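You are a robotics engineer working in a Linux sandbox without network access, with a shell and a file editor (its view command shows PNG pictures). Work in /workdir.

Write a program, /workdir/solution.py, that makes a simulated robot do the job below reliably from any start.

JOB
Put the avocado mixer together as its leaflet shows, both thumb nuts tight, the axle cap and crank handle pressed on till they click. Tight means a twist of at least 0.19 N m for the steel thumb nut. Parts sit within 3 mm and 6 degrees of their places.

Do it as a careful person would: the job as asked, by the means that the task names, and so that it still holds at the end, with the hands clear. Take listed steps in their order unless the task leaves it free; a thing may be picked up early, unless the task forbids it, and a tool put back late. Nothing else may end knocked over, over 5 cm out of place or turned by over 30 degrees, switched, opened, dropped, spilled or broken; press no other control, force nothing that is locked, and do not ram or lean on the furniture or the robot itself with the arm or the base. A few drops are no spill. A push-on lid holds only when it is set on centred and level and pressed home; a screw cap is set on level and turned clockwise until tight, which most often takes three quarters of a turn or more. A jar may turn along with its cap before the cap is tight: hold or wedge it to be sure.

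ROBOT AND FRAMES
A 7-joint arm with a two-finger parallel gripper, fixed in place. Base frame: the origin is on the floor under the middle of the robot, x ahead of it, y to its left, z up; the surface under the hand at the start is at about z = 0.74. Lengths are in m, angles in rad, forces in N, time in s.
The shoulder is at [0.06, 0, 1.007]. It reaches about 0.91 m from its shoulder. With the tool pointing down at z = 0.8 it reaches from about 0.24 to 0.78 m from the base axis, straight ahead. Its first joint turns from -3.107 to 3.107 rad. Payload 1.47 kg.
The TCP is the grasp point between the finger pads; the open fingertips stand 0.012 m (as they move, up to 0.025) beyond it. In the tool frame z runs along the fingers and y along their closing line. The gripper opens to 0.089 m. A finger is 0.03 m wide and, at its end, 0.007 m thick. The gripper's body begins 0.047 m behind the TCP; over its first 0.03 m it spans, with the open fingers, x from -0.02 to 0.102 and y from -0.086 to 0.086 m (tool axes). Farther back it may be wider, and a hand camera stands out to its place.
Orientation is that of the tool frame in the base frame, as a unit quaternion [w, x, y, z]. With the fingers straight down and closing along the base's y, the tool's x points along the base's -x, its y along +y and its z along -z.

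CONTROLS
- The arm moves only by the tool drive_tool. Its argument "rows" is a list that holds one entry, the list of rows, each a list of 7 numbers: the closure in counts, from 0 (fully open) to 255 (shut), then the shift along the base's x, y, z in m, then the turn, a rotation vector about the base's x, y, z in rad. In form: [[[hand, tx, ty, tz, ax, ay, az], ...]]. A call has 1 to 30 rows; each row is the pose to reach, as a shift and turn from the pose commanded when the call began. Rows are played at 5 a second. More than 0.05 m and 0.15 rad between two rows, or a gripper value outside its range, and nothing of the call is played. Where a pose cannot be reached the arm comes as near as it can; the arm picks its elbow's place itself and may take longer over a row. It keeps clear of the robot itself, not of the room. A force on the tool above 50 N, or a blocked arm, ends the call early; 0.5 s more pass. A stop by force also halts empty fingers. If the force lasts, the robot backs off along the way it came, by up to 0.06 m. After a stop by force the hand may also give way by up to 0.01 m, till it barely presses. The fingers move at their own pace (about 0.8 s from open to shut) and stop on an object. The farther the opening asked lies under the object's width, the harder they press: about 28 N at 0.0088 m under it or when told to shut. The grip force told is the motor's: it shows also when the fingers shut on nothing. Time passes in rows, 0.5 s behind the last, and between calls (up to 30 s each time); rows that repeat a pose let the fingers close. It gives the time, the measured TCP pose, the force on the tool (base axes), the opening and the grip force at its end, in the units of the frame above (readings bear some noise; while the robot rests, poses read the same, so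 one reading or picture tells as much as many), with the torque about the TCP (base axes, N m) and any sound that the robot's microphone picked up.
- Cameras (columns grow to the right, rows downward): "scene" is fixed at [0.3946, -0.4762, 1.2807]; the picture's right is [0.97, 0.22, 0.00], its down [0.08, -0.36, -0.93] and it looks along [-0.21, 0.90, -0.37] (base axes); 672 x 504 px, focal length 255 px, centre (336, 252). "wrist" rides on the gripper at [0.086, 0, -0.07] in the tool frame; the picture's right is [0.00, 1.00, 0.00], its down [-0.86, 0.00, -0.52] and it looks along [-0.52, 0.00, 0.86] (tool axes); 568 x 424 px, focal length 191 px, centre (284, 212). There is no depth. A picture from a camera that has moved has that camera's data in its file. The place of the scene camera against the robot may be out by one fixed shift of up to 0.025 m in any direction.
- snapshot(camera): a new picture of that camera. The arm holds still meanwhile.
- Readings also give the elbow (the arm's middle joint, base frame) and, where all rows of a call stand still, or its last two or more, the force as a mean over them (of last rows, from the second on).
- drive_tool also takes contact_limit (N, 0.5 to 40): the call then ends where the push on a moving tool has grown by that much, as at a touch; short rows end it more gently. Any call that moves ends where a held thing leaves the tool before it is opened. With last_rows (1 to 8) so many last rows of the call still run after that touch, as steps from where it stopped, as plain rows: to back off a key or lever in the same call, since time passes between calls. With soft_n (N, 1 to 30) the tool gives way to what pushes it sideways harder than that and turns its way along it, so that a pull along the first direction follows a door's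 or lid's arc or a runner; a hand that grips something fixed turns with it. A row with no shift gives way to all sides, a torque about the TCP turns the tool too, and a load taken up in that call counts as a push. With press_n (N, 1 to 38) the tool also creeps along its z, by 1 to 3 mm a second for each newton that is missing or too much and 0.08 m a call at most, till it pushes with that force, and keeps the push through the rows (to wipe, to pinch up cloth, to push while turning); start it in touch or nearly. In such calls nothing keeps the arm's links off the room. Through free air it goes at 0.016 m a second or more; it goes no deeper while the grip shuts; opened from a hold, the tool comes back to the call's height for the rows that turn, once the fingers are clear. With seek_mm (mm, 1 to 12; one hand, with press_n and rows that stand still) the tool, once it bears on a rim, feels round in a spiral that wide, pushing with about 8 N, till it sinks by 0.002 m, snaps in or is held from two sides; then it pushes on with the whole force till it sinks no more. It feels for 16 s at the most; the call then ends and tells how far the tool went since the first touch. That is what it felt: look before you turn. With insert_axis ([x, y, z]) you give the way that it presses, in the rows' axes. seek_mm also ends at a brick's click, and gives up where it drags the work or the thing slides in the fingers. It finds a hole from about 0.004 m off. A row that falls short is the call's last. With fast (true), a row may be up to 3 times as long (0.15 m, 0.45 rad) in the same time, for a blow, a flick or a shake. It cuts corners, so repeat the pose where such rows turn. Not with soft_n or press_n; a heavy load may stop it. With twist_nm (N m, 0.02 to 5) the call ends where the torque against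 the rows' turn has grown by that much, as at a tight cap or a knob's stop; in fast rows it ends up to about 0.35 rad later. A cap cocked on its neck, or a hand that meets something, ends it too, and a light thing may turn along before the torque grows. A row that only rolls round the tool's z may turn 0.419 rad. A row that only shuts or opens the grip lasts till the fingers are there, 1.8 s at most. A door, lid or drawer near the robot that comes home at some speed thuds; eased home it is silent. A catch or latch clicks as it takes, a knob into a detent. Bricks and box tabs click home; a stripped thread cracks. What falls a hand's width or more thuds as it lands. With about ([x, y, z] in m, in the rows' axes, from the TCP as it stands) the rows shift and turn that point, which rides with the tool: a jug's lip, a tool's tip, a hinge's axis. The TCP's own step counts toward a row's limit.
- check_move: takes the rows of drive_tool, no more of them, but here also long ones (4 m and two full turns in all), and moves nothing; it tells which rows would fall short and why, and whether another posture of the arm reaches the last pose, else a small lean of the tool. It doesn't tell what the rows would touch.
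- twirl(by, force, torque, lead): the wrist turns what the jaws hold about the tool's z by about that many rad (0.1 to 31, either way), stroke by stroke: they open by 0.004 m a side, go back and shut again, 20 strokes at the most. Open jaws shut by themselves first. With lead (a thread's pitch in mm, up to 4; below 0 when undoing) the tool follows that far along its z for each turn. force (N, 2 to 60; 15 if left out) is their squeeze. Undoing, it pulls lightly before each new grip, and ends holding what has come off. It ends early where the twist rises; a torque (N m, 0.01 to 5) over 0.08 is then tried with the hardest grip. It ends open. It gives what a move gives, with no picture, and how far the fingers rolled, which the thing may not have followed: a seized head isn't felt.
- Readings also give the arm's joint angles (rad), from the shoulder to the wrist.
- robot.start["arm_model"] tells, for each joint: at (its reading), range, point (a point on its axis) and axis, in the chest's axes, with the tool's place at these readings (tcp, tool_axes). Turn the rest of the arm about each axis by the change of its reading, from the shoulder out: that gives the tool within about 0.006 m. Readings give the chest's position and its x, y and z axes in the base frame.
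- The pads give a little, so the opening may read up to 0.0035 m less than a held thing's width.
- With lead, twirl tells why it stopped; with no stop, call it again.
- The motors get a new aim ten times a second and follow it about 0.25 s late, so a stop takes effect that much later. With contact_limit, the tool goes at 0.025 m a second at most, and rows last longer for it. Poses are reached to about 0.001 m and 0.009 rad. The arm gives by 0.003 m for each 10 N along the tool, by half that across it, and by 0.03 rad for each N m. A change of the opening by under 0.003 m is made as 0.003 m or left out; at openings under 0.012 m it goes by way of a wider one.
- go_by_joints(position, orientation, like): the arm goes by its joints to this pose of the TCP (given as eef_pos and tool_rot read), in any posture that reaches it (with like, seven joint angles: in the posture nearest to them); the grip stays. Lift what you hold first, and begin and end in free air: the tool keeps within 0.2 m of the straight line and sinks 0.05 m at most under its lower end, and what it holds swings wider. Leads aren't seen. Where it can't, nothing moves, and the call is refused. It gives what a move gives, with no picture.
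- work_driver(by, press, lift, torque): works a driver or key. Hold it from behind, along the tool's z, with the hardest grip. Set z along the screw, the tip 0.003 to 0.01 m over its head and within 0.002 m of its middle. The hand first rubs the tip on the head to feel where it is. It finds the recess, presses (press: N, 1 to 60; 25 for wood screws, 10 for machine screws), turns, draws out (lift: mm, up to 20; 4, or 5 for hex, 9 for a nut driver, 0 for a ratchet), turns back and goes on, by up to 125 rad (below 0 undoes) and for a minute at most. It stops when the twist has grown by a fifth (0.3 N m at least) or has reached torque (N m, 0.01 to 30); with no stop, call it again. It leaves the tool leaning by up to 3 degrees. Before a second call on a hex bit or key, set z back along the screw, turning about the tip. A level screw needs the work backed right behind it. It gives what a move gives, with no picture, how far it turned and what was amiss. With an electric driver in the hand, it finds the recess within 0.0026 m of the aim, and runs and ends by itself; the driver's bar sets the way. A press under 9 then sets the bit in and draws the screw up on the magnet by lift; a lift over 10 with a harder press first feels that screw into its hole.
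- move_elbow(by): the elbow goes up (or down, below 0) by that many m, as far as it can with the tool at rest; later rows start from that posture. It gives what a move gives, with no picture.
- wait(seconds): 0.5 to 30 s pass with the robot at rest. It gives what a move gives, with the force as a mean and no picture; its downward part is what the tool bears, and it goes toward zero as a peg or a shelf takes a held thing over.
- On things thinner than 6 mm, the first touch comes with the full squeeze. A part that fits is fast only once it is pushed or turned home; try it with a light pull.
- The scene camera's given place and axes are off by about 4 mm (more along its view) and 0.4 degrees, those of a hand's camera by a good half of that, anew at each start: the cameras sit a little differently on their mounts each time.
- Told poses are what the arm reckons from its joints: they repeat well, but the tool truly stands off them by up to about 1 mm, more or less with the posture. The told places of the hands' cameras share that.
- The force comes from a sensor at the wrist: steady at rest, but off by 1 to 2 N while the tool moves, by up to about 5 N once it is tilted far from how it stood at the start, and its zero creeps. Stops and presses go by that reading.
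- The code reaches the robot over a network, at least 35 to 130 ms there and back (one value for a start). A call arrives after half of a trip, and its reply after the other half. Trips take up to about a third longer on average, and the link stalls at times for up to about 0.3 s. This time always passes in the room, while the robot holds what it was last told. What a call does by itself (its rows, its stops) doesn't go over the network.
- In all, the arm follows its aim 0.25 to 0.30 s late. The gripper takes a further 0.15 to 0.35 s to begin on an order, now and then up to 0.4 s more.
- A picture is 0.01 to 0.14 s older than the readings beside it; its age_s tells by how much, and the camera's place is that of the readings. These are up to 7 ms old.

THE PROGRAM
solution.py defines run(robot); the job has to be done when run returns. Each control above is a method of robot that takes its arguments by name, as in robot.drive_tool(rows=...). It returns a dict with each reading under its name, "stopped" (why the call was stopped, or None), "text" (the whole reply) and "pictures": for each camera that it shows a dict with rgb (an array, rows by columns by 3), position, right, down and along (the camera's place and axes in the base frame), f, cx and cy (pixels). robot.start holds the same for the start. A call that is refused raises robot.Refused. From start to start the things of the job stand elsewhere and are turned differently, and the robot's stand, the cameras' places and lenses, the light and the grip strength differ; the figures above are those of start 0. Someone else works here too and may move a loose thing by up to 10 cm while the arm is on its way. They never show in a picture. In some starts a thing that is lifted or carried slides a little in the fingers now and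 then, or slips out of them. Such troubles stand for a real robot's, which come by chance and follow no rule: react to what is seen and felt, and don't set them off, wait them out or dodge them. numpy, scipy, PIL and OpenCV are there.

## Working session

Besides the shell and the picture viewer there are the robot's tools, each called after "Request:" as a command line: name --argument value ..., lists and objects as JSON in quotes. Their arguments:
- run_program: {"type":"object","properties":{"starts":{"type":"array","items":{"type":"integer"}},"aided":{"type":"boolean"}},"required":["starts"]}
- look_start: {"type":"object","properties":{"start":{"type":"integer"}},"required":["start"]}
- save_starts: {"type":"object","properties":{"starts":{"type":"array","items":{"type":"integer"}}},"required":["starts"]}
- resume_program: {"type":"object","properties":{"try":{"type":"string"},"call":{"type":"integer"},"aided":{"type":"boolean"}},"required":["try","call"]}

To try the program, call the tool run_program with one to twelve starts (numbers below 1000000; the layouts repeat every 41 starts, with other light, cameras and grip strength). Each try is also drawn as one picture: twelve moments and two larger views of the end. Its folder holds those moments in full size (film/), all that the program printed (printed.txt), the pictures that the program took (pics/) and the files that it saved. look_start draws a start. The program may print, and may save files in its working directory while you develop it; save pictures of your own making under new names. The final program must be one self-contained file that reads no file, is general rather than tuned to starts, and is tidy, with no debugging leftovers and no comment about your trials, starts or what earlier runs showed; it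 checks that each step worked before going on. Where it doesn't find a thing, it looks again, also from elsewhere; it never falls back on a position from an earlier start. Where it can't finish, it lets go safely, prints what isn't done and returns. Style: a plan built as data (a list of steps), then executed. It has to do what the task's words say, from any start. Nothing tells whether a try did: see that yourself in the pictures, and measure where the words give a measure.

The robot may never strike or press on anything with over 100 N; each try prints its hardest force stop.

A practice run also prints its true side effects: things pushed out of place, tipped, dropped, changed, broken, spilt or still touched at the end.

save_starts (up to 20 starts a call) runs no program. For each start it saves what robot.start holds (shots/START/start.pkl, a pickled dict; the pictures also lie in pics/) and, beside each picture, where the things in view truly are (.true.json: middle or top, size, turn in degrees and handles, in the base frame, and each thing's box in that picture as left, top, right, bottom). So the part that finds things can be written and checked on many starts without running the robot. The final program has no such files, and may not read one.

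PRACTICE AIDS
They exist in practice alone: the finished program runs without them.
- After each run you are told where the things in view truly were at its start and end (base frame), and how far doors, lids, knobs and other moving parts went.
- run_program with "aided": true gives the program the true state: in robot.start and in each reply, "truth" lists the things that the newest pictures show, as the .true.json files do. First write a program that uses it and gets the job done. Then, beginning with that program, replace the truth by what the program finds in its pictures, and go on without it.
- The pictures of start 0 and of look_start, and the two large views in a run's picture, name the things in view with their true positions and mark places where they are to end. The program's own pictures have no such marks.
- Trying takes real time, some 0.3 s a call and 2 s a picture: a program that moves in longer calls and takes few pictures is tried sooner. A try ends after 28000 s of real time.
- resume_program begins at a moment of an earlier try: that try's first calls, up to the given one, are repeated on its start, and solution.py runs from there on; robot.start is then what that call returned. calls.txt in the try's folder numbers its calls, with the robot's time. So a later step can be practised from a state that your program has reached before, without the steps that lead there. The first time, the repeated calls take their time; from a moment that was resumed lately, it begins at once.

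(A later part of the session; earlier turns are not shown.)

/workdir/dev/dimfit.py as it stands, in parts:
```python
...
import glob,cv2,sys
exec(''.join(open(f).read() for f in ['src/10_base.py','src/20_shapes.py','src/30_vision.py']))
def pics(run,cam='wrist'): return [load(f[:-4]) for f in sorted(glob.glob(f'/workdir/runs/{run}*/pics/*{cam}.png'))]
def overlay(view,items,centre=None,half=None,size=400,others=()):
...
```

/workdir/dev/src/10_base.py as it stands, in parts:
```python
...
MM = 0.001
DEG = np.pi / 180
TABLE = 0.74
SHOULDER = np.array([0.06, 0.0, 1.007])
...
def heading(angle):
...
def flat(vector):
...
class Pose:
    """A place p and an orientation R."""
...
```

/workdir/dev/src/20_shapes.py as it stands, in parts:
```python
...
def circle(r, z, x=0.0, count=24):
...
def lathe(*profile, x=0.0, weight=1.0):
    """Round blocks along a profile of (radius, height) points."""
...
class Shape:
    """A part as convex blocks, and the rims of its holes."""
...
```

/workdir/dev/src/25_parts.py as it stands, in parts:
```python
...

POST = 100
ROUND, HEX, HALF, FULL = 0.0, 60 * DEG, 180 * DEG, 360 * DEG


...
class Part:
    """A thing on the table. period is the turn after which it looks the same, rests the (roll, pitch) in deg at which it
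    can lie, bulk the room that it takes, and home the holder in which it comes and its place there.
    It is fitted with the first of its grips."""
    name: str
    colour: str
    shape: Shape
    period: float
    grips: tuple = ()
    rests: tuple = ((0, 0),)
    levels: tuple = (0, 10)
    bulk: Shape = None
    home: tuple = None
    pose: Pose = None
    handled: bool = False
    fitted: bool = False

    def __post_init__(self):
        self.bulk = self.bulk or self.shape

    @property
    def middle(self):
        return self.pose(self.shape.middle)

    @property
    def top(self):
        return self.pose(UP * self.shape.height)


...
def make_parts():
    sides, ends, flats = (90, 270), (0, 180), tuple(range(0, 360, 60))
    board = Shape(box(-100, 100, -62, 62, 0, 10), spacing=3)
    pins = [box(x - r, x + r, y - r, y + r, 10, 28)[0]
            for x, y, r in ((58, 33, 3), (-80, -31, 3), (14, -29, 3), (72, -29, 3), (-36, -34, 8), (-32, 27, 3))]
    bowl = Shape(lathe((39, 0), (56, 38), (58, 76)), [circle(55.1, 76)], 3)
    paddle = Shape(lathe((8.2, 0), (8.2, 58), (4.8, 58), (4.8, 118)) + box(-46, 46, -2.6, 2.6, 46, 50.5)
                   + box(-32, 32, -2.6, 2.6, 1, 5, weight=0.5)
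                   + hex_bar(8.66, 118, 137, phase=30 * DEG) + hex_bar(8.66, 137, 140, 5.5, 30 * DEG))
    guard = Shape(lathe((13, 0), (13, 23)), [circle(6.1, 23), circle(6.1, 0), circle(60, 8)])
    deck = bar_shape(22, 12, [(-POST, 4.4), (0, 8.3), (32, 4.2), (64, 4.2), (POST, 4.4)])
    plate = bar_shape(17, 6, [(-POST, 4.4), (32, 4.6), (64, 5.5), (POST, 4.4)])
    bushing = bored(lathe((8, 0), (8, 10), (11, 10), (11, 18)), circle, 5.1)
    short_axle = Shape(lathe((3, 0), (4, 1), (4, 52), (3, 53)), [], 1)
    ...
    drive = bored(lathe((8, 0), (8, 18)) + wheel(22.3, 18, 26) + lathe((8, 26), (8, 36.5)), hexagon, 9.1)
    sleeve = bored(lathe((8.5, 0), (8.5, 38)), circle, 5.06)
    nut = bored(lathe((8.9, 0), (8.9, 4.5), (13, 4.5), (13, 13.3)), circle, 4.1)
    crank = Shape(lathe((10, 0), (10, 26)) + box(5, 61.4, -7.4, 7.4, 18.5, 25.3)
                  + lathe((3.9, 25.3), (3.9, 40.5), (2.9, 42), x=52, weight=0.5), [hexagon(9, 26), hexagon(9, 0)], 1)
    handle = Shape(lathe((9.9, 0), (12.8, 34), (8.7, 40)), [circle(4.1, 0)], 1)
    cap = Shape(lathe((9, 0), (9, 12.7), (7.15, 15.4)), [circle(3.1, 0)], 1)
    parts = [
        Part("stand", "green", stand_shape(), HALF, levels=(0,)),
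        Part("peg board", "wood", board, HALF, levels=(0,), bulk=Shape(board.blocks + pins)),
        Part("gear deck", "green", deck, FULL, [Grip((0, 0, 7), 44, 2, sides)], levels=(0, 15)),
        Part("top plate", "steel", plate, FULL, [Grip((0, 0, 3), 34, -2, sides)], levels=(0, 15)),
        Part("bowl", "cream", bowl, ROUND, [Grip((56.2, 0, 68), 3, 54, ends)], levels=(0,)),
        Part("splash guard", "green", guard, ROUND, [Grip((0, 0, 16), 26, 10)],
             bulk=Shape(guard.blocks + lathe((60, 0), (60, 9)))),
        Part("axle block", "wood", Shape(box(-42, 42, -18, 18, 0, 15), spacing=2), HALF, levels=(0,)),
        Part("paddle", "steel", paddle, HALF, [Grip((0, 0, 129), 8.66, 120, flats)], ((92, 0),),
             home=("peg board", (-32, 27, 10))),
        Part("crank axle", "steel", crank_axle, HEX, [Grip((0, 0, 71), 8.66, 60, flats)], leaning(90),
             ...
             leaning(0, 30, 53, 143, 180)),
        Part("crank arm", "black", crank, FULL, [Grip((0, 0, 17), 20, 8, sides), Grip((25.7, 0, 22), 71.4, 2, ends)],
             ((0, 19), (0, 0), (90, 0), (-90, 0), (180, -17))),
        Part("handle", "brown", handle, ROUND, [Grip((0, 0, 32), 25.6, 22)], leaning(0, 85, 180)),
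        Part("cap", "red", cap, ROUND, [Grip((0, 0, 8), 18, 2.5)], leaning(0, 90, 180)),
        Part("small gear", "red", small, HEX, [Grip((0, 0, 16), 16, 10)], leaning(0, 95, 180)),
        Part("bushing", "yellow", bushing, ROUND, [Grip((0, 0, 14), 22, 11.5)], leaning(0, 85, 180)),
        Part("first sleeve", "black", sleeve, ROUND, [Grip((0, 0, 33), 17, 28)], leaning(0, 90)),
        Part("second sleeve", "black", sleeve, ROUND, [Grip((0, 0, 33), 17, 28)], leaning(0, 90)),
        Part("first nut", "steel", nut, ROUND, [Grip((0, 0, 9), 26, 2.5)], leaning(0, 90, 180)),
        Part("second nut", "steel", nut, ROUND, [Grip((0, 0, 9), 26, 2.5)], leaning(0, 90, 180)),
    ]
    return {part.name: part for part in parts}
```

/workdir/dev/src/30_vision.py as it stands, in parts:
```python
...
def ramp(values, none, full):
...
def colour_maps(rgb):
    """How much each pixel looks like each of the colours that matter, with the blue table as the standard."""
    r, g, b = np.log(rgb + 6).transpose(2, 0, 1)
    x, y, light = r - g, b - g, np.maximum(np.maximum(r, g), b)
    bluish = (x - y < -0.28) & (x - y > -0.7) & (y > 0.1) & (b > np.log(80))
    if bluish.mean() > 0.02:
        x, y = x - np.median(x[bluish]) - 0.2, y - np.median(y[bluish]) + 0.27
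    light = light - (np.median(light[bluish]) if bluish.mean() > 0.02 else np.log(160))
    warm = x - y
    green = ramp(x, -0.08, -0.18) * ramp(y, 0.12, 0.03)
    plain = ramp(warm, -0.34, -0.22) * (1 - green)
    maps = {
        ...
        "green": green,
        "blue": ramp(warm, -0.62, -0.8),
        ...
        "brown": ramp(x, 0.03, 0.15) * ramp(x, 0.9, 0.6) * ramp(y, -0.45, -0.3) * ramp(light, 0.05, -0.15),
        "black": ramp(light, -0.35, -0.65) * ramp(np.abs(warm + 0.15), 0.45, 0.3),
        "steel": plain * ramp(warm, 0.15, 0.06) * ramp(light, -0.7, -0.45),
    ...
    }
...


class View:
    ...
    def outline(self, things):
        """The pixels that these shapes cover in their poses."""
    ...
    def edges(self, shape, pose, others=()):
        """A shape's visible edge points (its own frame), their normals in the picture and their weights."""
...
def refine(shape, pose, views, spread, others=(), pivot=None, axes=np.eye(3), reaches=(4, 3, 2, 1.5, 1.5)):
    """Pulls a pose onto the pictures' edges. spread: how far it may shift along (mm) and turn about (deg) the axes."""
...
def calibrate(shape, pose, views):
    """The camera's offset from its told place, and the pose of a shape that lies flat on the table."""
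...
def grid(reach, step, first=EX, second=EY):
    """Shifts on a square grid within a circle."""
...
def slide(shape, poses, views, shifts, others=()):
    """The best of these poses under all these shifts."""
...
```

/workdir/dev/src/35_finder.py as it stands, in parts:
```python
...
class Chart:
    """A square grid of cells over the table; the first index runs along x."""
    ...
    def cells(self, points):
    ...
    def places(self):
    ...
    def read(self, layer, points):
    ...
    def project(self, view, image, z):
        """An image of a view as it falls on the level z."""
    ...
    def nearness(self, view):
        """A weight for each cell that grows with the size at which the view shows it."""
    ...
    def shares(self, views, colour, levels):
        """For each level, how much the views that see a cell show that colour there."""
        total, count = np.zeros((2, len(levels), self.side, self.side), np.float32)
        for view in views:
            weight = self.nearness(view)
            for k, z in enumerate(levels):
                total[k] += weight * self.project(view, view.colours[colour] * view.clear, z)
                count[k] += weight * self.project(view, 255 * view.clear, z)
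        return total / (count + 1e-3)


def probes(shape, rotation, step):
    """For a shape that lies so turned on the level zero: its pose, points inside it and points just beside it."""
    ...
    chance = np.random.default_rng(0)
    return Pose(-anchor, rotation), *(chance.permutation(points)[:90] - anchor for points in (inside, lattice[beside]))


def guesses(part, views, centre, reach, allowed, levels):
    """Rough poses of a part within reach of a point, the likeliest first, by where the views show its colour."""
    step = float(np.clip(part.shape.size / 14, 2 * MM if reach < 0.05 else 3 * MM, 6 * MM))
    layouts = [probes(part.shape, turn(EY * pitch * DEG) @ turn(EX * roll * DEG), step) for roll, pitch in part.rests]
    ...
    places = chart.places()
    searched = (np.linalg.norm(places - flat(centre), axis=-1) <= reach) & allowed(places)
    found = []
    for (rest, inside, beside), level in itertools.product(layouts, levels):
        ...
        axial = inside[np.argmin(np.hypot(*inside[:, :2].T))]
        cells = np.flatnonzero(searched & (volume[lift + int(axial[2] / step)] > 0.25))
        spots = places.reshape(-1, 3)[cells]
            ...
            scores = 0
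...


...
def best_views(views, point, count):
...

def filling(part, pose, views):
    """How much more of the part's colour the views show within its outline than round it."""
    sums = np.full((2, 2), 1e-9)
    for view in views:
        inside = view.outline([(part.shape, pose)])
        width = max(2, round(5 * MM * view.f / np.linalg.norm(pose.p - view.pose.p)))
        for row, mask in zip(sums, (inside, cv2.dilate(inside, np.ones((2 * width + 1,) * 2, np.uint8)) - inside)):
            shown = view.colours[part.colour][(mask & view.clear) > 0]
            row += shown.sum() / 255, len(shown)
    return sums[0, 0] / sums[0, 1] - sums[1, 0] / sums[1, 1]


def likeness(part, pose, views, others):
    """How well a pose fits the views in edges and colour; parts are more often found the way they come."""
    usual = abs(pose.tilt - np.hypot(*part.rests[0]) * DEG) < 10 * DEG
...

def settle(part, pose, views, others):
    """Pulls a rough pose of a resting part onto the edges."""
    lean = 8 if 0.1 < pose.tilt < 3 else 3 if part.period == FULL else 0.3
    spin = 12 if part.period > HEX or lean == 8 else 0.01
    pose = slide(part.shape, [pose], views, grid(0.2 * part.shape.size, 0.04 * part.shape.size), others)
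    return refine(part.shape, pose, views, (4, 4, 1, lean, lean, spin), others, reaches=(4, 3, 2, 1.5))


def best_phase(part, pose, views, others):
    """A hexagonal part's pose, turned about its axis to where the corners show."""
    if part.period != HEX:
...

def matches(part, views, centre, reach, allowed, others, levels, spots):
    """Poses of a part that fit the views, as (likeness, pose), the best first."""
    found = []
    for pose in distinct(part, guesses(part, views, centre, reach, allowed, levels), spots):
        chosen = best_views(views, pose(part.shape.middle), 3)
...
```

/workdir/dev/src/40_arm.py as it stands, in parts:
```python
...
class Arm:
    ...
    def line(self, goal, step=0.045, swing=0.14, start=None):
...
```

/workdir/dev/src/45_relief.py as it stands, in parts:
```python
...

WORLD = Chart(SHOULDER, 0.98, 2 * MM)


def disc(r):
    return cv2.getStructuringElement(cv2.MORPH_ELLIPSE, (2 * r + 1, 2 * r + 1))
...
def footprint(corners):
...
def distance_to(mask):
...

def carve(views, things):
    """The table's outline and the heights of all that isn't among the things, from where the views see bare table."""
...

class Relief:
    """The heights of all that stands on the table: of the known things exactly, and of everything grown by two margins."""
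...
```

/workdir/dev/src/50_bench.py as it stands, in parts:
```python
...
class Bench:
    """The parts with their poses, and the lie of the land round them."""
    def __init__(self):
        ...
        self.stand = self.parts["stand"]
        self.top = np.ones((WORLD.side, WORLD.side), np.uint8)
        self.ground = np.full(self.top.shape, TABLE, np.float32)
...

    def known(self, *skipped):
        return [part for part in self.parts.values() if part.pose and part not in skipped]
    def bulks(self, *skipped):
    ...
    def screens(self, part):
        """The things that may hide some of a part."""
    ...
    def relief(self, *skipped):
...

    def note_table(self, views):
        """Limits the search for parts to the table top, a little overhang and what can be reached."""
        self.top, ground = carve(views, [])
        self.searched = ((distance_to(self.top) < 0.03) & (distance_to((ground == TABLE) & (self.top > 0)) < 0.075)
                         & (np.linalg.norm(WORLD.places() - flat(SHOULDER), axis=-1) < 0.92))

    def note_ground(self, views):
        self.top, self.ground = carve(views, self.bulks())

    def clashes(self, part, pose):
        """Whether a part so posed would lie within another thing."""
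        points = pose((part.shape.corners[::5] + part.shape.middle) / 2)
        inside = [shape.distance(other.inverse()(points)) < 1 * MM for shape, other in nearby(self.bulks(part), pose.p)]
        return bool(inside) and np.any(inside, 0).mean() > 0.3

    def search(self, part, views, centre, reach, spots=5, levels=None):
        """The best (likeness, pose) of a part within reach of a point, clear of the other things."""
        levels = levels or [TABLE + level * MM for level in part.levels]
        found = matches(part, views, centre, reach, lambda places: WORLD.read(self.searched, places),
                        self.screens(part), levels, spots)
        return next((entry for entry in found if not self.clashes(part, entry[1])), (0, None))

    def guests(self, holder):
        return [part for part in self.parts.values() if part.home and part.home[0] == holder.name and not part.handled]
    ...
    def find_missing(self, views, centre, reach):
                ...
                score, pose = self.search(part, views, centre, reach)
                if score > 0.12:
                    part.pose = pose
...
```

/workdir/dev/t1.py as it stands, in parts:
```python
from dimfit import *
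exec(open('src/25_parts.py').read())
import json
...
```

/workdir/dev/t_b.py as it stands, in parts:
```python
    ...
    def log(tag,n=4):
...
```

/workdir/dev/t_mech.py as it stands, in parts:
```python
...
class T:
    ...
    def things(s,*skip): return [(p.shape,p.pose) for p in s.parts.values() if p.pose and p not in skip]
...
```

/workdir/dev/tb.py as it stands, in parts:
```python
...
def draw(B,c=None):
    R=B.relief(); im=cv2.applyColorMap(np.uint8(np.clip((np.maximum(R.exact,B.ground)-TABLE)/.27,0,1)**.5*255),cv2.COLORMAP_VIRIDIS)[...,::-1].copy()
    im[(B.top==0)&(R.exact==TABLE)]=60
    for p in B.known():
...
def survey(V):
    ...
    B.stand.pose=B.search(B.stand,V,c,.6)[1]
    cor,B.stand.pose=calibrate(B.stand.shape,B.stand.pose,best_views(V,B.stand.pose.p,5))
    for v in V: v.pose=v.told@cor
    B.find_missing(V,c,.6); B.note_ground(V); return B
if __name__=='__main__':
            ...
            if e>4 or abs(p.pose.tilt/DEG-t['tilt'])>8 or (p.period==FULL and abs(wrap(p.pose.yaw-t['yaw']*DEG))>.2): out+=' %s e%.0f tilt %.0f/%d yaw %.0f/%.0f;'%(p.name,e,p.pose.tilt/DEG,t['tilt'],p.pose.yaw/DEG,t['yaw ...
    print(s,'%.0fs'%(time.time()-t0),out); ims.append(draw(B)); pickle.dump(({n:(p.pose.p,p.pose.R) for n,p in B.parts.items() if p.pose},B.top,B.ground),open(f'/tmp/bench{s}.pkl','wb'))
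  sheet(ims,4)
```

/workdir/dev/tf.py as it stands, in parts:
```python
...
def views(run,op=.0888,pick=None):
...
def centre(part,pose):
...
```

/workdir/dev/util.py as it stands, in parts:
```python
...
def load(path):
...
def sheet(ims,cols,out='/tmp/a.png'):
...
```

```bash
cd /workdir/dev; python - <<'E'
s=open('src/35_finder.py').read()
a=s.index("def settle("); b=s.index("def best_phase")
s=s[:a]+'''def settle(part, pose, views, others):
    """Pulls a rough pose of a resting part onto the edges."""
    lean = 8 if 0.1 < pose.tilt < 3 else 2 if part.period == FULL else 0.01
    spin = 12 if part.period > HEX or lean == 8 else 0.01
    reach = min(0.4 * part.shape.size, 0.4 * part.shape.height + 3 * MM, 32 * MM)
    pose = slide(part.shape, [pose], views, grid(reach, min(reach / 4, 3 * MM)), others)
    return refine(part.shape, pose, views, (4, 4, min(lean, 1), lean, lean, spin), others, reaches=(4, 3, 2, 1.5))


'''+s[b:]
open('src/35_finder.py','w').write(s)
s=open('src/25_parts.py').read()
s=s.replace("Shape(lathe((39, 0), (56, 38), (58, 76)), [circle(55.1, 76)], 3)","Shape(lathe((39, 0), (56, 38), (58, 76)), [circle(55.1, 76)], 3)")
open('src/25_parts.py','w').write(s)
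s=open('src/45_relief.py').read()
a=s.index("def carve("); b=s.index("class Relief")
s=s[:a]+'''def covered(things):
    mask = np.zeros((WORLD.side, WORLD.side), np.uint8)
    for shape, pose in things:
        for block in shape.blocks:
            cv2.fillConvexPoly(mask, footprint(pose(np.vstack([block.low, block.high]))), 1)
    return mask


def sky(views, things, levels):
    """For each level, the cells through which some view sees bare table or one of the things."""
    empty = np.zeros((len(levels), WORLD.side, WORLD.side), bool)
    for view in views:
        bare = np.uint8(view.colours["table"] > 128) | cv2.dilate(view.outline(things), disc(2))
        bare = cv2.morphologyEx(bare * view.clear, cv2.MORPH_OPEN, disc(2))
        near = WORLD.nearness(view) > 0.65 ** -2
        for layer, level in zip(empty, levels):
            layer |= near & (WORLD.project(view, bare, TABLE + level) > 0)
    return empty


def table_top(views):
    """The cells within the outline of the blue table."""
    blue = cv2.morphologyEx(np.uint8(WORLD.shares(views, "table", [TABLE])[0] > 0.5), cv2.MORPH_OPEN, disc(3))
    _, labels, stats, _ = cv2.connectedComponentsWithStats(blue)
    areas = stats[1:, cv2.CC_STAT_AREA]
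    top = np.zeros_like(blue)
    if len(areas):
        pieces = np.isin(labels, 1 + np.flatnonzero(areas > 0.1 * areas.max()))
        cv2.fillConvexPoly(top, cv2.convexHull(cv2.findNonZero(np.uint8(pieces))), 1)
    return top > 0


def depth_behind(mask):
    """How far each cell of a mask lies behind the mask's edge, as seen from the robot."""
    half = WORLD.side // 2
    polar = cv2.warpPolar(np.uint8(mask), (half, 1440), (half, half), half, cv2.WARP_FILL_OUTLIERS)
    steps = np.arange(half, dtype=np.float32)
    runs = steps - np.maximum.accumulate(np.where(polar > 0, 0, steps), 1)
    return WORLD.step * cv2.warpPolar(runs, mask.shape, (half, half), half, cv2.WARP_INVERSE_MAP | cv2.WARP_FILL_OUTLIERS)


def carve(views, things, top):
    """The heights of all that isn't among the things. What hides the table behind it is taken to lean back."""
    levels = np.array([0, 8, 16, 28, 45, 65, 90, 120, 160, 210, 270]) * MM
    heights, solid = np.zeros(top.shape, np.float32), top
    for empty, level in zip(sky(views, things, levels[:-1]), levels[1:]):
        solid = solid & ~empty
        heights[solid] = level
    heights = cv2.morphologyEx(heights, cv2.MORPH_OPEN, disc(1))
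    return TABLE + np.minimum(heights, np.maximum(0.065, 1.8 * depth_behind(heights > 0)))


'''+s[b:]
open('src/45_relief.py','w').write(s)
s=open('src/50_bench.py').read()
a=s.index("        self.top = np.ones"); b=s.index("    def known")
s=s[:a]+'''        self.top = self.bare = self.searched = np.ones((WORLD.side, WORLD.side), bool)
        self.ground = np.full(self.top.shape, TABLE, np.float32)

'''+s[b:]
a=s.index("    def note_table"); b=s.index("    def clashes")
s=s[:a]+'''    def note_table(self, views):
        """Limits the search for parts to the table top, a little overhang and what can be reached."""
        self.top = table_top(views)
        self.bare = sky(views, [], [0])[0] & self.top
        self.searched = ((distance_to(self.top) < 0.03) & (distance_to(self.bare) < 0.075)
                         & (np.linalg.norm(WORLD.places() - flat(SHOULDER), axis=-1) < 0.92))

    def note_ground(self, views):
        """Maps what is no part. Where the table shows neither bare nor under a part, there is at least a low rack."""
        standing = [(shape, pose) for shape, pose in self.bulks() if pose(shape.corners)[:, 2].min() < TABLE + 5 * MM]
        self.bare |= cv2.dilate(covered(standing), disc(4)).astype(bool) & self.top
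        self.bare = cv2.morphologyEx(np.uint8(self.bare), cv2.MORPH_CLOSE, disc(2)) > 0
        self.ground = carve(views, self.bulks(), self.top)
        self.ground[self.top & ~self.bare & (self.ground < TABLE + 15 * MM)] = TABLE + 15 * MM

    def room(self, *skipped):
        """How far each cell lies from anything but bare table."""
        return distance_to(~self.bare | (covered(self.bulks(*skipped)) > 0))

'''+s[b:]
s=s.replace('''        found = matches(part, views, centre, reach, lambda places: WORLD.read(self.searched, places),
                        self.screens(part), levels, spots)
''','''        free = self.searched & (self.relief(part).exact < max(levels) + 3 * MM)
        found = matches(part, views, centre, reach, lambda places: WORLD.read(free, places), self.screens(part), levels, spots)
''')
open('src/50_bench.py','w').write(s)
s=open('tb.py').read().replace("    im[(B.top==0)","    im[B.top&~B.bare]|=np.uint8([90,0,0]); im[(B.top==0)").replace("B.top,B.ground)","B.top,B.ground,B.bare,B.searched)").replace("    cor,B.stand.pose=calibrate(B.stand.shape,B.stand.pose,best_views(V,B.stand.pose.p,5))\n    for v in V: v.pose=v.told@cor\n","").replace("e>4","e>6")
open('tb.py','w').write(s)
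E
(python tb.py 2 4 8 1 > /tmp/o1; cp /tmp/a.png /tmp/b.png) & python -m cProfile -o /tmp/prof tb.py 3 5 11 16; wait; cat /tmp/o1; python -c "
import pstats; pstats.Stats('/tmp/prof').sort_stats('tottime').print_stats(8)" | tail -12 | cut -c1-130
```

```text
3 44s  paddle e7 tilt 0/0 yaw -42/-42; first nut e102 tilt 0/0 yaw 0/-152;
5 70s  gear deck e7 tilt 1/0 yaw -50/-50; crank arm e646 tilt 162/90 yaw 136/34; bushing e1 tilt 180/0 yaw -180/69;
11 51s  crank arm MISSING;
16 45s  top plate e7 tilt 4/0 yaw -3/-3;
2 44s  paddle e7 tilt 0/0 yaw -45/-45; second nut e155 tilt 0/0 yaw 0/-60;
4 51s 
8 45s  double gear e11 tilt 0/0 yaw 0/-53; first sleeve e11 tilt 0/0 yaw 0/58; first nut e99 tilt 0/0 yaw 0/-97;
1 36s  splash guard e11 tilt 0/0 yaw 0/-43; drive gear e10 tilt 0/0 yaw -0/-179; small gear e11 tilt 0/0 yaw 0/-107; first nut e10 tilt 0/0 yaw -0/-92; second nut e10 tilt 0/0 yaw -0/-16;

   ncalls  tottime  percall  cumtime  percall filename:lineno(function)
       72   37.493    0.521  108.208    1.503 <string>:617(guesses)
    16524   34.916    0.002   34.916    0.002 {warpPerspective}
   803146   31.336    0.000   31.336    0.000 {method 'reduce' of 'numpy.ufunc' objects}
       76   10.900    0.143   54.006    0.711 <string>:591(shares)
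    86101    8.065    0.000   16.350    0.000 <string>:150(hides)
    84304    6.290    0.000    6.290    0.000 {remap}
   122586    6.200    0.000    6.200    0.000 <string>:408(pixels)
    11503    4.680    0.000    9.904    0.001 <string>:455(nearest_edges)
```

View /tmp/b.png

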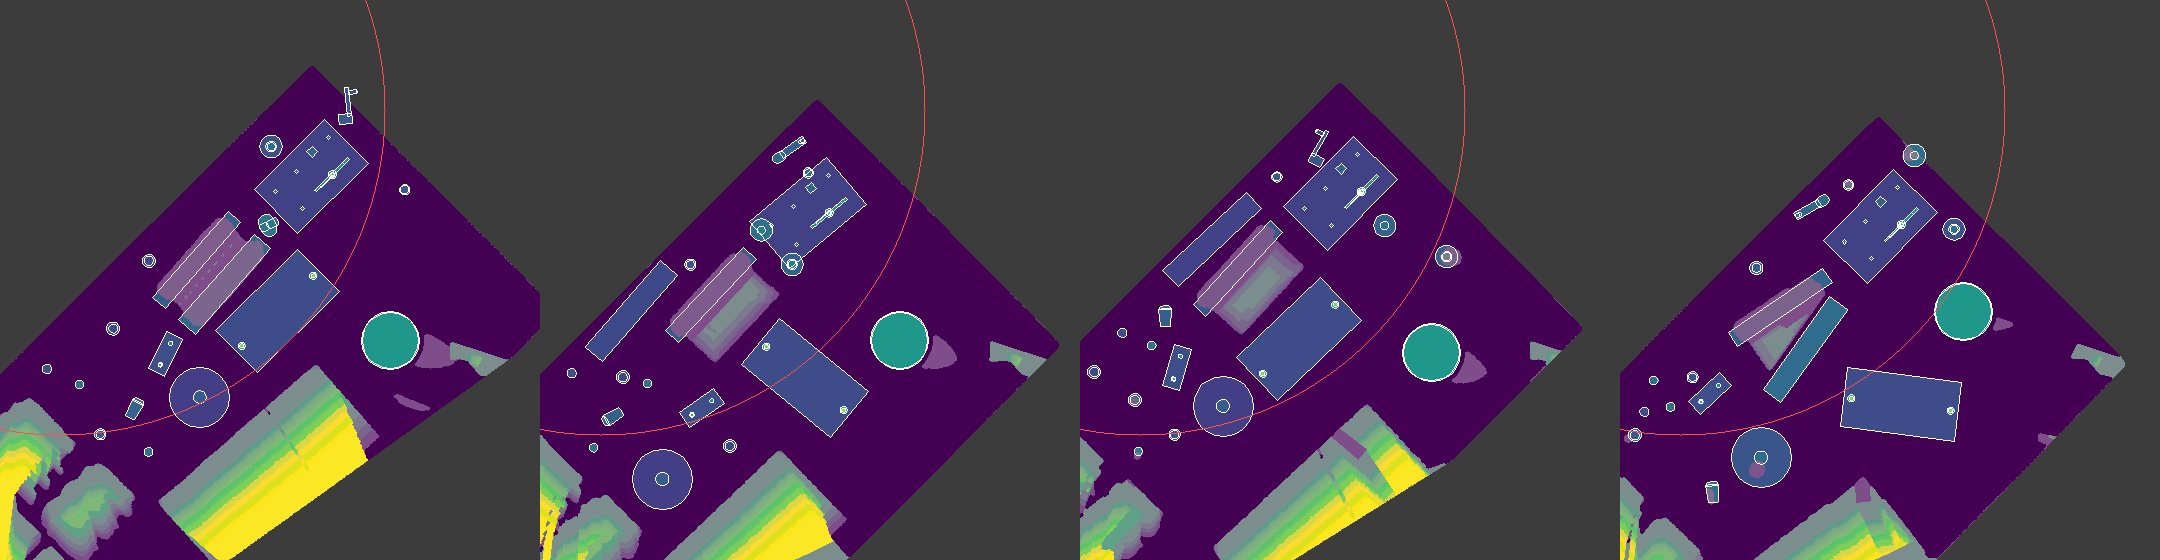

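```bash
cd /workdir/dev; python - <<'E'
s=open('src/35_finder.py').read()
s=s.replace('''        total, count = np.zeros((2, len(levels), self.side, self.side), np.float32)
        for view in views:
            weight = self.nearness(view)
            for k, z in enumerate(levels):
                total[k] += weight * self.project(view, view.colours[colour] * view.clear, z)
                count[k] += weight * self.project(view, 255 * view.clear, z)
        return total / (count + 1e-3)
''','''        sums = np.zeros((len(levels), self.side, self.side, 2), np.float32)
        for view in views:
            weight = self.nearness(view)[..., None]
            image = np.dstack([view.colours[colour] * view.clear, 255 * view.clear])
            for layer, z in zip(sums, levels):
                layer += weight * self.project(view, image, z)
        return sums[..., 0] / (sums[..., 1] + 1e-3)
''')
s=s.replace("chance.permutation(points)[:90]","chance.permutation(points)[:60]")
s=s.replace('''def guesses(part, views, centre, reach, allowed, levels):
    """Rough poses of a part within reach of a point, the likeliest first, by where the views show its colour."""
''','''def guesses(part, views, centre, reach, levels):
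    """Rough poses of a part within reach of a point, the likeliest first, by where the views show its colour.
    levels holds, for each height at which it may rest, the cells of the world where it may."""
''')
s=s.replace("    searched = (np.linalg.norm(places - flat(centre), axis=-1) <= reach) & allowed(places)\n","    within = np.linalg.norm(places - flat(centre), axis=-1) <= reach\n    searched = {level: within & WORLD.read(cells, places) for level, cells in levels.items()}\n")
s=s.replace("np.flatnonzero(searched & (volume","np.flatnonzero(searched[level] & (volume")
s=s.replace("def matches(part, views, centre, reach, allowed, others, levels, spots):","def matches(part, views, centre, reach, levels, others, spots):").replace("guesses(part, views, centre, reach, allowed, levels), spots)","guesses(part, views, centre, reach, levels), spots)")
s=s.replace("def probes(","WORLD = Chart(SHOULDER, 0.98, 2 * MM)\n\n\ndef probes(")
open('src/35_finder.py','w').write(s)
s=open('src/45_relief.py').read().replace("WORLD = Chart(SHOULDER, 0.98, 2 * MM)\n\n\n","")
open('src/45_relief.py','w').write(s)
s=open('src/50_bench.py').read()
a=s.index("    def search"); b=s.index("    def guests")
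s=s[:a]+'''    def levels(self, part, centre, reach):
        """The heights at which a part may rest near a point, each with the cells where it may."""
        tops = self.relief(part).exact
        slack = disc(4)
        levels = {TABLE: self.searched & (cv2.erode(tops, slack) == TABLE)}
        for level in TABLE + np.array(part.levels) * MM:
            support = np.abs(tops - level) < 2 * MM if level != TABLE + RACK * MM else ~self.bare & (tops == TABLE)
            levels[level] = self.searched & (cv2.dilate(np.uint8(support), slack) > 0)
        near = np.linalg.norm(WORLD.places() - flat(centre), axis=-1) <= reach
        return {level: cells for level, cells in levels.items() if level == TABLE or cells[near].any()}

    def search(self, part, views, centre, reach, spots=5):
        """The best (likeness, pose) of a part within reach of a point, clear of the other things."""
        found = matches(part, views, centre, reach, self.levels(part, centre, reach), self.screens(part), spots)
        return next((entry for entry in found if not self.clashes(part, entry[1])), (0, None))

'''+s[b:]
s=s.replace("TABLE + 15 * MM","TABLE + RACK * MM")
open('src/50_bench.py','w').write(s)
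s=open('src/25_parts.py').read()
s=s.replace("levels: tuple = (0, 10)","levels: tuple = (10,)").replace("levels=(0,)","levels=()").replace("levels=(0, 15)","levels=(RACK,)").replace("POST = 100\n","POST = 100\nRACK = 15\n")
s=s.replace("can lie, bulk the room that it takes, and home the holder in which it comes and its place there.\n    It is fitted","can lie, levels the heights besides the table's at which it can, bulk the room that it takes, and home the holder\n    in which it comes and its place there. It is fitted")
open('src/25_parts.py','w').write(s)
E
cat > v7.py <<'E'
from tb import *
ims=[]
for s in (5,11):
    T=pickle.load(open(f'../runs/009_start{s}/truth.pkl','rb')); V=views(f'009_start{s}')
    B=Bench(); B.note_table(V); c=SHOULDER+.45*heading(55*DEG)
    for n in('stand','peg board','gear deck','top plate'): B.parts[n].pose=B.search(B.parts[n],V,c,.6)[1]
    t=np.array([t for t in T if t['name']=='crank arm'][0]['centre']); p=B.parts['crank arm']; t0=time.time()
    G=guesses(p,V,c,.6,B.levels(p,c,.6)); print(time.time()-t0,len(G))
    print([('%.2f'%a,int(np.linalg.norm(centre(p,b)-t)/MM)) for a,b in G[:12]],[(k,'%.2f'%a) for k,(a,b) in enumerate(G) if np.linalg.norm(centre(p,b)-t)<.02][:3])
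    M=matches(p,V,c,.6,B.levels(p,c,.6),B.screens(p),5); print([('%.2f'%a,int(np.linalg.norm(centre(p,b)-t)/MM),B.clashes(p,b)) for a,b in M[:6]])
    for v in best_views(V,t,2):
        ims.append(overlay(v,[(p.shape,M[0][1])],t,50,300)); v.smooth=np.dstack([v.colours['black']]*3).astype(np.float32); ims.append(overlay(v,[(p.shape,M[0][1])],t,50,300))
sheet(ims,4)
E
python v7.py
```

```text
3.324434995651245 1311
[('0.50', 3), ('0.49', 649), ('0.49', 648), ('0.49', 646), ('0.48', 647), ('0.48', 646), ('0.48', 647), ('0.47', 647), ('0.47', 353), ('0.46', 322), ('0.46', 604), ('0.46', 344)] [(0, '0.50'), (19, '0.45'), (39, '0.44')]
[('0.30', 2, np.False_), ('0.20', 8, np.False_), ('0.13', 652, False), ('0.13', 9, np.False_), ('0.12', 12, np.False_), ('0.11', 14, np.False_)]
2.671114683151245 1608
[('0.55', 7), ('0.53', 9), ('0.51', 6), ('0.51', 7), ('0.50', 7), ('0.50', 10), ('0.50', 8), ('0.49', 9), ('0.48', 6), ('0.48', 8), ('0.48', 465), ('0.48', 424)] [(0, '0.55'), (1, '0.53'), (2, '0.51')]
[('0.11', 4, np.False_), ('0.09', 10, np.False_), ('0.08', 7, np.False_), ('0.07', 5, np.False_), ('0.07', 10, np.False_), ('0.06', 358, np.False_)]
```

View /tmp/a.png

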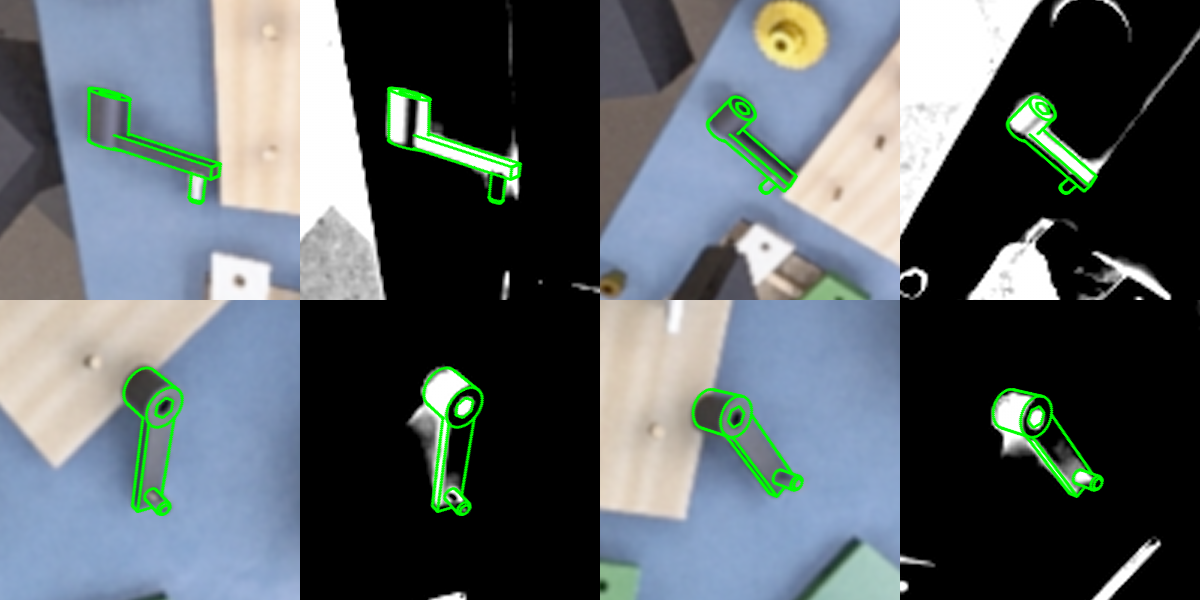

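```bash
cd /workdir/dev; sed -i 's/if score > 0.12:/if score > 0.08:/' src/50_bench.py; (python tb.py 2 4 8 1 > /tmp/o1) & python tb.py 3 5 11 16; wait; cat /tmp/o1; cat > v8.py <<'E'
from tb import *
def feats(rgb):
    r, g, b = np.log(rgb + 6).transpose(2, 0, 1)
    x, y, light = r - g, b - g, np.maximum(np.maximum(r, g), b)
    bluish = (x - y < -0.28) & (x - y > -0.7) & (y > 0.1) & (b > np.log(80))
    if bluish.mean() > 0.02: x, y = x - np.median(x[bluish]) - 0.2, y - np.median(y[bluish]) + 0.27
    light = light - (np.median(light[bluish]) if bluish.mean() > 0.02 else np.log(160))
    return np.dstack([x-y,light,x+y])
D={}
for s in (1,2,3,4,5,8,11,16):
    V=views(f'009_start{s}'); P=make_parts(); S=pickle.load(open(f'/tmp/bench{s}.pkl','rb'))[0]
    for n in('crank arm','first sleeve','second sleeve','first nut','second nut','handle','top plate','bowl'):
        if n not in S: continue
        po=Pose(*S[n])
        for v in best_views(V,po.p,2):
            o=v.outline([(P[n].shape,po)]); F=feats(v.smooth); k=n.split()[-1]
            D.setdefault(k,[]).append(F[(cv2.erode(o,disc(1))&v.clear)>0][:400:1 if o.sum()<400 else 1])
            if k in('arm','sleeve'): D.setdefault('ring',[]).append(F[((cv2.dilate(o,disc(4))-cv2.dilate(o,disc(2)))&v.clear)>0])
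ims=[]
for k,v in D.items():
    v=np.vstack(v); H=np.histogram2d(v[:,1],v[:,0],(100,100),((-2,.5),(-.9,.9)))[0][::-1]
    im=cv2.resize(np.uint8(255*(H/H.max())**.4),(400,400),interpolation=0); im=np.dstack([im]*3)
    for w in(-.6,-.3,0,.3): cv2.line(im,(int((w+.9)/1.8*400),0),(int((w+.9)/1.8*400),400),(200,0,0) if w else (0,200,0))
    for l in(0,-.5,-1): cv2.line(im,(0,int((.5-l)/2.5*400)),(400,int((.5-l)/2.5*400)),(200,0,0) if l else (0,200,0))
    cv2.putText(im,k,(5,390),0,.7,(255,255,0)); ims.append(im)
sheet(ims,4)
E
python v8.py
```

```text
3 35s  paddle e7 tilt 0/0 yaw -42/-42; second sleeve e209 tilt 94/0 yaw 147/171; first nut e102 tilt 0/0 yaw 0/-152;
5 34s  gear deck e7 tilt 1/0 yaw -50/-50; bushing e1 tilt 180/0 yaw -180/69;
11 32s 
16 35s  top plate e7 tilt 4/0 yaw -3/-3; small gear e4 tilt 84/97 yaw -113/-99;
2 32s  paddle e7 tilt 0/0 yaw -45/-45; second nut e155 tilt 0/0 yaw 0/-60;
4 38s 
8 35s  first nut e99 tilt 0/0 yaw 0/-97;
1 30s  small gear e3 tilt 180/0 yaw -180/-107; second nut e472 tilt 81/0 yaw -62/-16;
```

View /tmp/a.png

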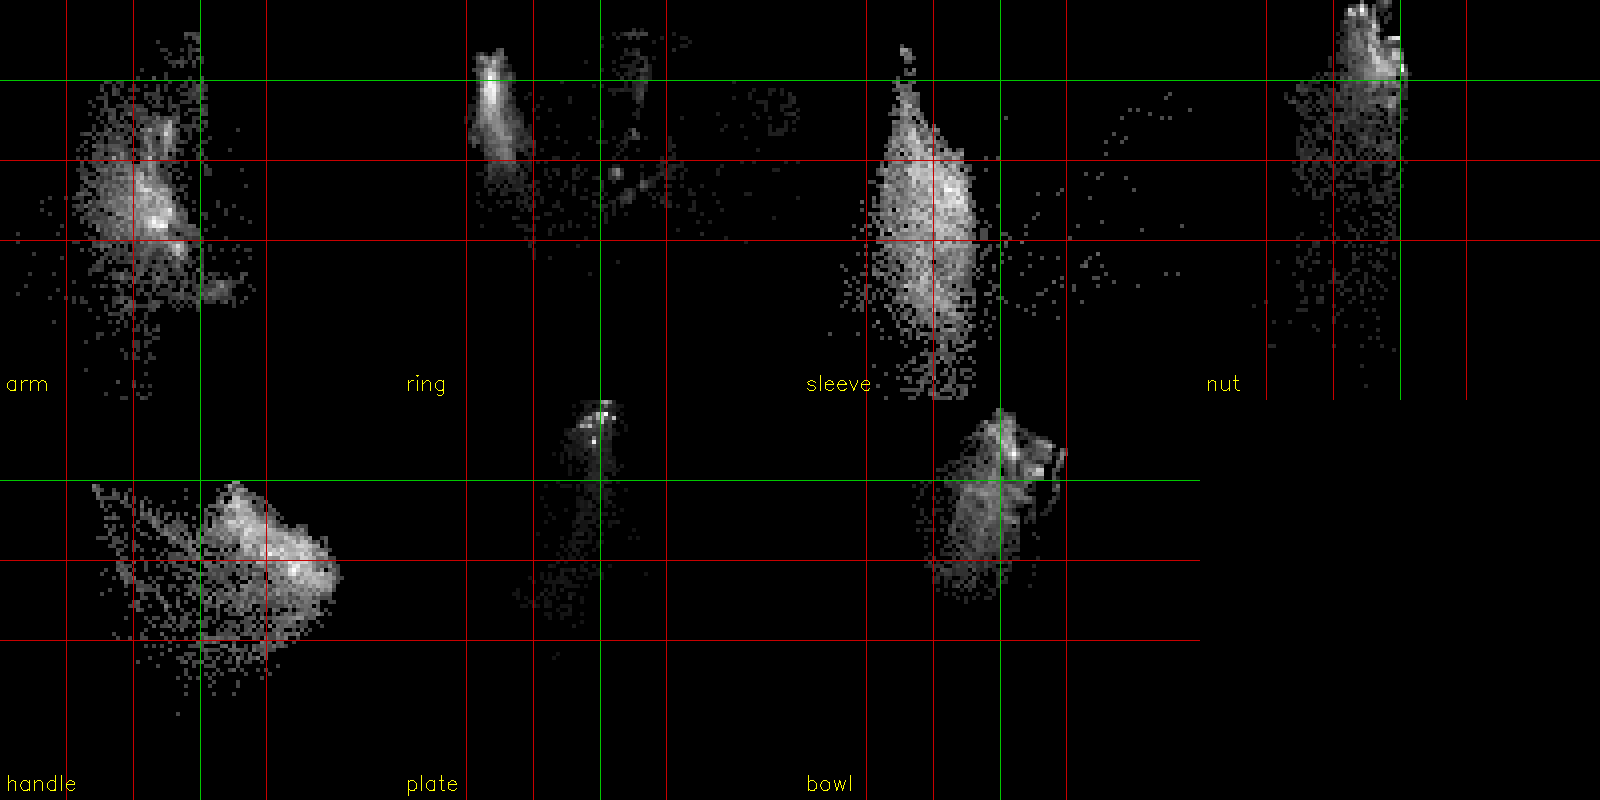

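```bash
cd /workdir/dev; python - <<'E'
s=open('src/30_vision.py').read()
s=s.replace('''"black": ramp(light, -0.35, -0.65) * ramp(np.abs(warm + 0.15), 0.45, 0.3),''','''"black": ramp(light - 1.2 * warm, 0.05, -0.2) * ramp(light, -0.1, -0.25) * ramp(np.abs(warm + 0.27), 0.38, 0.25),''')
open('src/30_vision.py','w').write(s)
E
sed -i 's/spots=5/spots=7/' src/50_bench.py; (python tb.py 2 4 8 1 > /tmp/o1) & python tb.py 3 5 11 16; wait; cat /tmp/o1; cd ../runs; ls 017_start0 010_start0 | head -20; tail -5 017_start0/calls.txt | cut -c1-400; cat 01[3-7]_start0/printed.txt | cut -c1-330 | grep -iE "stop|left|twist|click|sound" | awk '!s[substr($0,1,12)]++' | head -20
```

```text
3 35s  paddle e7 tilt 0/0 yaw -42/-42; first nut e102 tilt 0/0 yaw 0/-152;
5 37s  gear deck e7 tilt 1/0 yaw -50/-50; bushing e1 tilt 180/0 yaw -180/69;
11 29s  crank arm e123 tilt 115/28 yaw -70/9;
16 40s  top plate e7 tilt 4/0 yaw -3/-3; small gear e4 tilt 84/97 yaw -113/-99;
2 28s  paddle e7 tilt 0/0 yaw -45/-45; second nut e155 tilt 0/0 yaw 0/-60;
4 43s 
8 32s  first nut e99 tilt 0/0 yaw 0/-97;
1 29s  small gear e3 tilt 180/0 yaw -180/-107; second nut e472 tilt 81/0 yaw -62/-16;
010_start0:
calls.txt
film
film.png
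pics
printed.txt
solution.py
state0.pkl
state1.pkl
state10.pkl
state11.pkl
state12.pkl
state13.pkl
state2.pkl
state3.pkl
state4.pkl
state5.pkl
state6.pkl
state7.pkl
state8.pkl
385 796.9 s wait
386 797.0 s snapshot
387 805.7 s twirl
388 806.8 s wait
389 806.9 s snapshot
    raise Trouble(f"the arm did not get there ({self.reply['stopped'] or 'out of reach'})")
<run_path>.Trouble: the arm did not get there (stopped in row 26: the force on the tool passed its limit at 55 N (the readings are from after the stop); the commanded pose is now the measured one)
turn t=726 dz=0.00 yaw 114.8 F [-0.30 -0.50 0.50] [-0.03, -0.07, -0.05] w=25.1 stopped in row 3: the torque grew by the amount as {}
stopped: the twist at the wrist rose to the torque asked for
touch t=244 dz=6.90 yaw -5.6 F [0.20 -0.10 0.50] [-0.01, 0.06, -0.01] w=14.0 stopped in row 2: the force on the tool changed by {}
```

```bash
cd /workdir/dev; python - <<'E'
s=open('src/35_finder.py').read()
a=s.index("def filling("); b=s.index("def likeness")
s=s[:a]+'''def filling(part, pose, views):
    """How much more of the part's colour, and less of the table's, the views show within its outline than round it."""
    sums = np.full((2, 3), 1e-9)
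    for view in views:
        inside = view.outline([(part.shape, pose)])
        width = max(2, round(5 * MM * view.f / np.linalg.norm(pose.p - view.pose.p)))
        for row, mask in zip(sums, (inside, cv2.dilate(inside, np.ones((2 * width + 1,) * 2, np.uint8)) - inside)):
            shown = (mask & view.clear) > 0
            row += view.colours[part.colour][shown].sum(), view.colours["table"][shown].sum(), 255 * shown.sum()
    own, table = sums[0, :2] / sums[0, 2] - sums[1, :2] / sums[1, 2]
    return float(np.sqrt(max(own, 0) * (0.35 + 0.65 * max(-table, 0))))


'''+s[b:]
open('src/35_finder.py','w').write(s)
E
cat > v9.py <<'E'
from tb import *
def search(self,part,views,centre,reach,spots=7):
    F=[e for e in matches(part, views, centre, reach, self.levels(part, centre, reach), self.screens(part), spots) if not self.clashes(part,e[1])]
    if not F: return 0,None
    far=[F[0]]
    for e in F:
        if all(np.linalg.norm(e[1](part.shape.middle)-f[1](part.shape.middle))>.03 for f in far): far.append(e)
    print(''.join(w[:3] for w in part.name.split()),'/'.join('%.0f'%(100*e[0]) for e in far[:3 if 'first' in part.name else 2]),end='  ')
    return F[0]
Bench.search=search
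for s in map(int,sys.argv[1:]):
    print(s,end=': '); survey(views(f'009_start{s}')); print()
E
(python v9.py 2 4 8 1 > /tmp/o1) & python v9.py 3 5 11 16; wait; cat /tmp/o1
```

```text
3: sta 49/7  pegboa 42/14  geadec 47  toppla 50/20  bow 45/8  splgua 44  axlblo 53/22  dougea 36/10  drigea 39  craarm 37/9  han 44/11  cap 53/37  smagea 43  bus 52/13  firsle 49/44/9  secsle 44/9  firnut 56/51/14  secnut 51/14  
5: sta 39/15  pegboa 52/24  geadec 46  toppla 31/20  bow 42/6  splgua 45/4  axlblo 49/17  dougea 43  drigea 33  craarm 36/12  han 41  cap 42/36  smagea 39  bus 32  firsle 35/28/9  secsle 28/9  firnut 50/46/17  secnut 46/17  
11: sta 45/7  pegboa 57/29  geadec 47/9  toppla 53/22  bow 42/5  splgua 54/4  axlblo 48/16  dougea 41/12  drigea 43  craarm 24/24  han 40  cap 49/20  smagea 27  bus 39  firsle 35/32/18  secsle 32/18  firnut 50/46/26  secnut 46/26  
16: sta 45/19  pegboa 49/17  geadec 37/8  toppla 49/20  bow 47/6  splgua 48/3  axlblo 40/23  dougea 44/13  drigea 45  craarm 38/11  han 48/8  cap 46/21  smagea 22  bus 53/11  firsle 42/40/9  secsle 40/9  firnut 69/51/11  secnut 51/11  
2: sta 50/11  pegboa 48/5  geadec 50/6  toppla 49/24  bow 52/7  splgua 52  axlblo 47/18  dougea 48/12  drigea 36  craarm 25/11  han 42  cap 55/34  smagea 40  bus 43/13  firsle 45/40/10  secsle 40/10  firnut 63/60/12  secnut 60/12  
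4: sta 46/15  pegboa 43/25  geadec 55/15  toppla 42/18  bow 47/8  splgua 39  axlblo 41/18  dougea 41/9  drigea 34  craarm 36/16  han 39  cap 53/30  smagea 36  bus 54/20  firsle 45/42/11  secsle 42/11  firnut 65/41/30  secnut 41/30  
8: sta 45/5  pegboa 57/32  geadec 62/5  toppla 54/23  bow 50/7  splgua 50/3  axlblo 38/19  dougea 46/11  drigea 44  craarm 33/11  han 44  cap 52/31  smagea 41  bus 49  firsle 41/41/10  secsle 41/10  firnut 54/51/9  secnut 51/9  
1: sta 33/10  pegboa 45/6  geadec 48  toppla 44/18  bow 35/6  splgua 30/4  axlblo 48/14  dougea 51/13  drigea 26  craarm 36/10  han 23  cap 49/33  smagea 43  bus 52  firsle 44/44/10  secsle 44/10  firnut 36/17/7  secnut 17/7  
```

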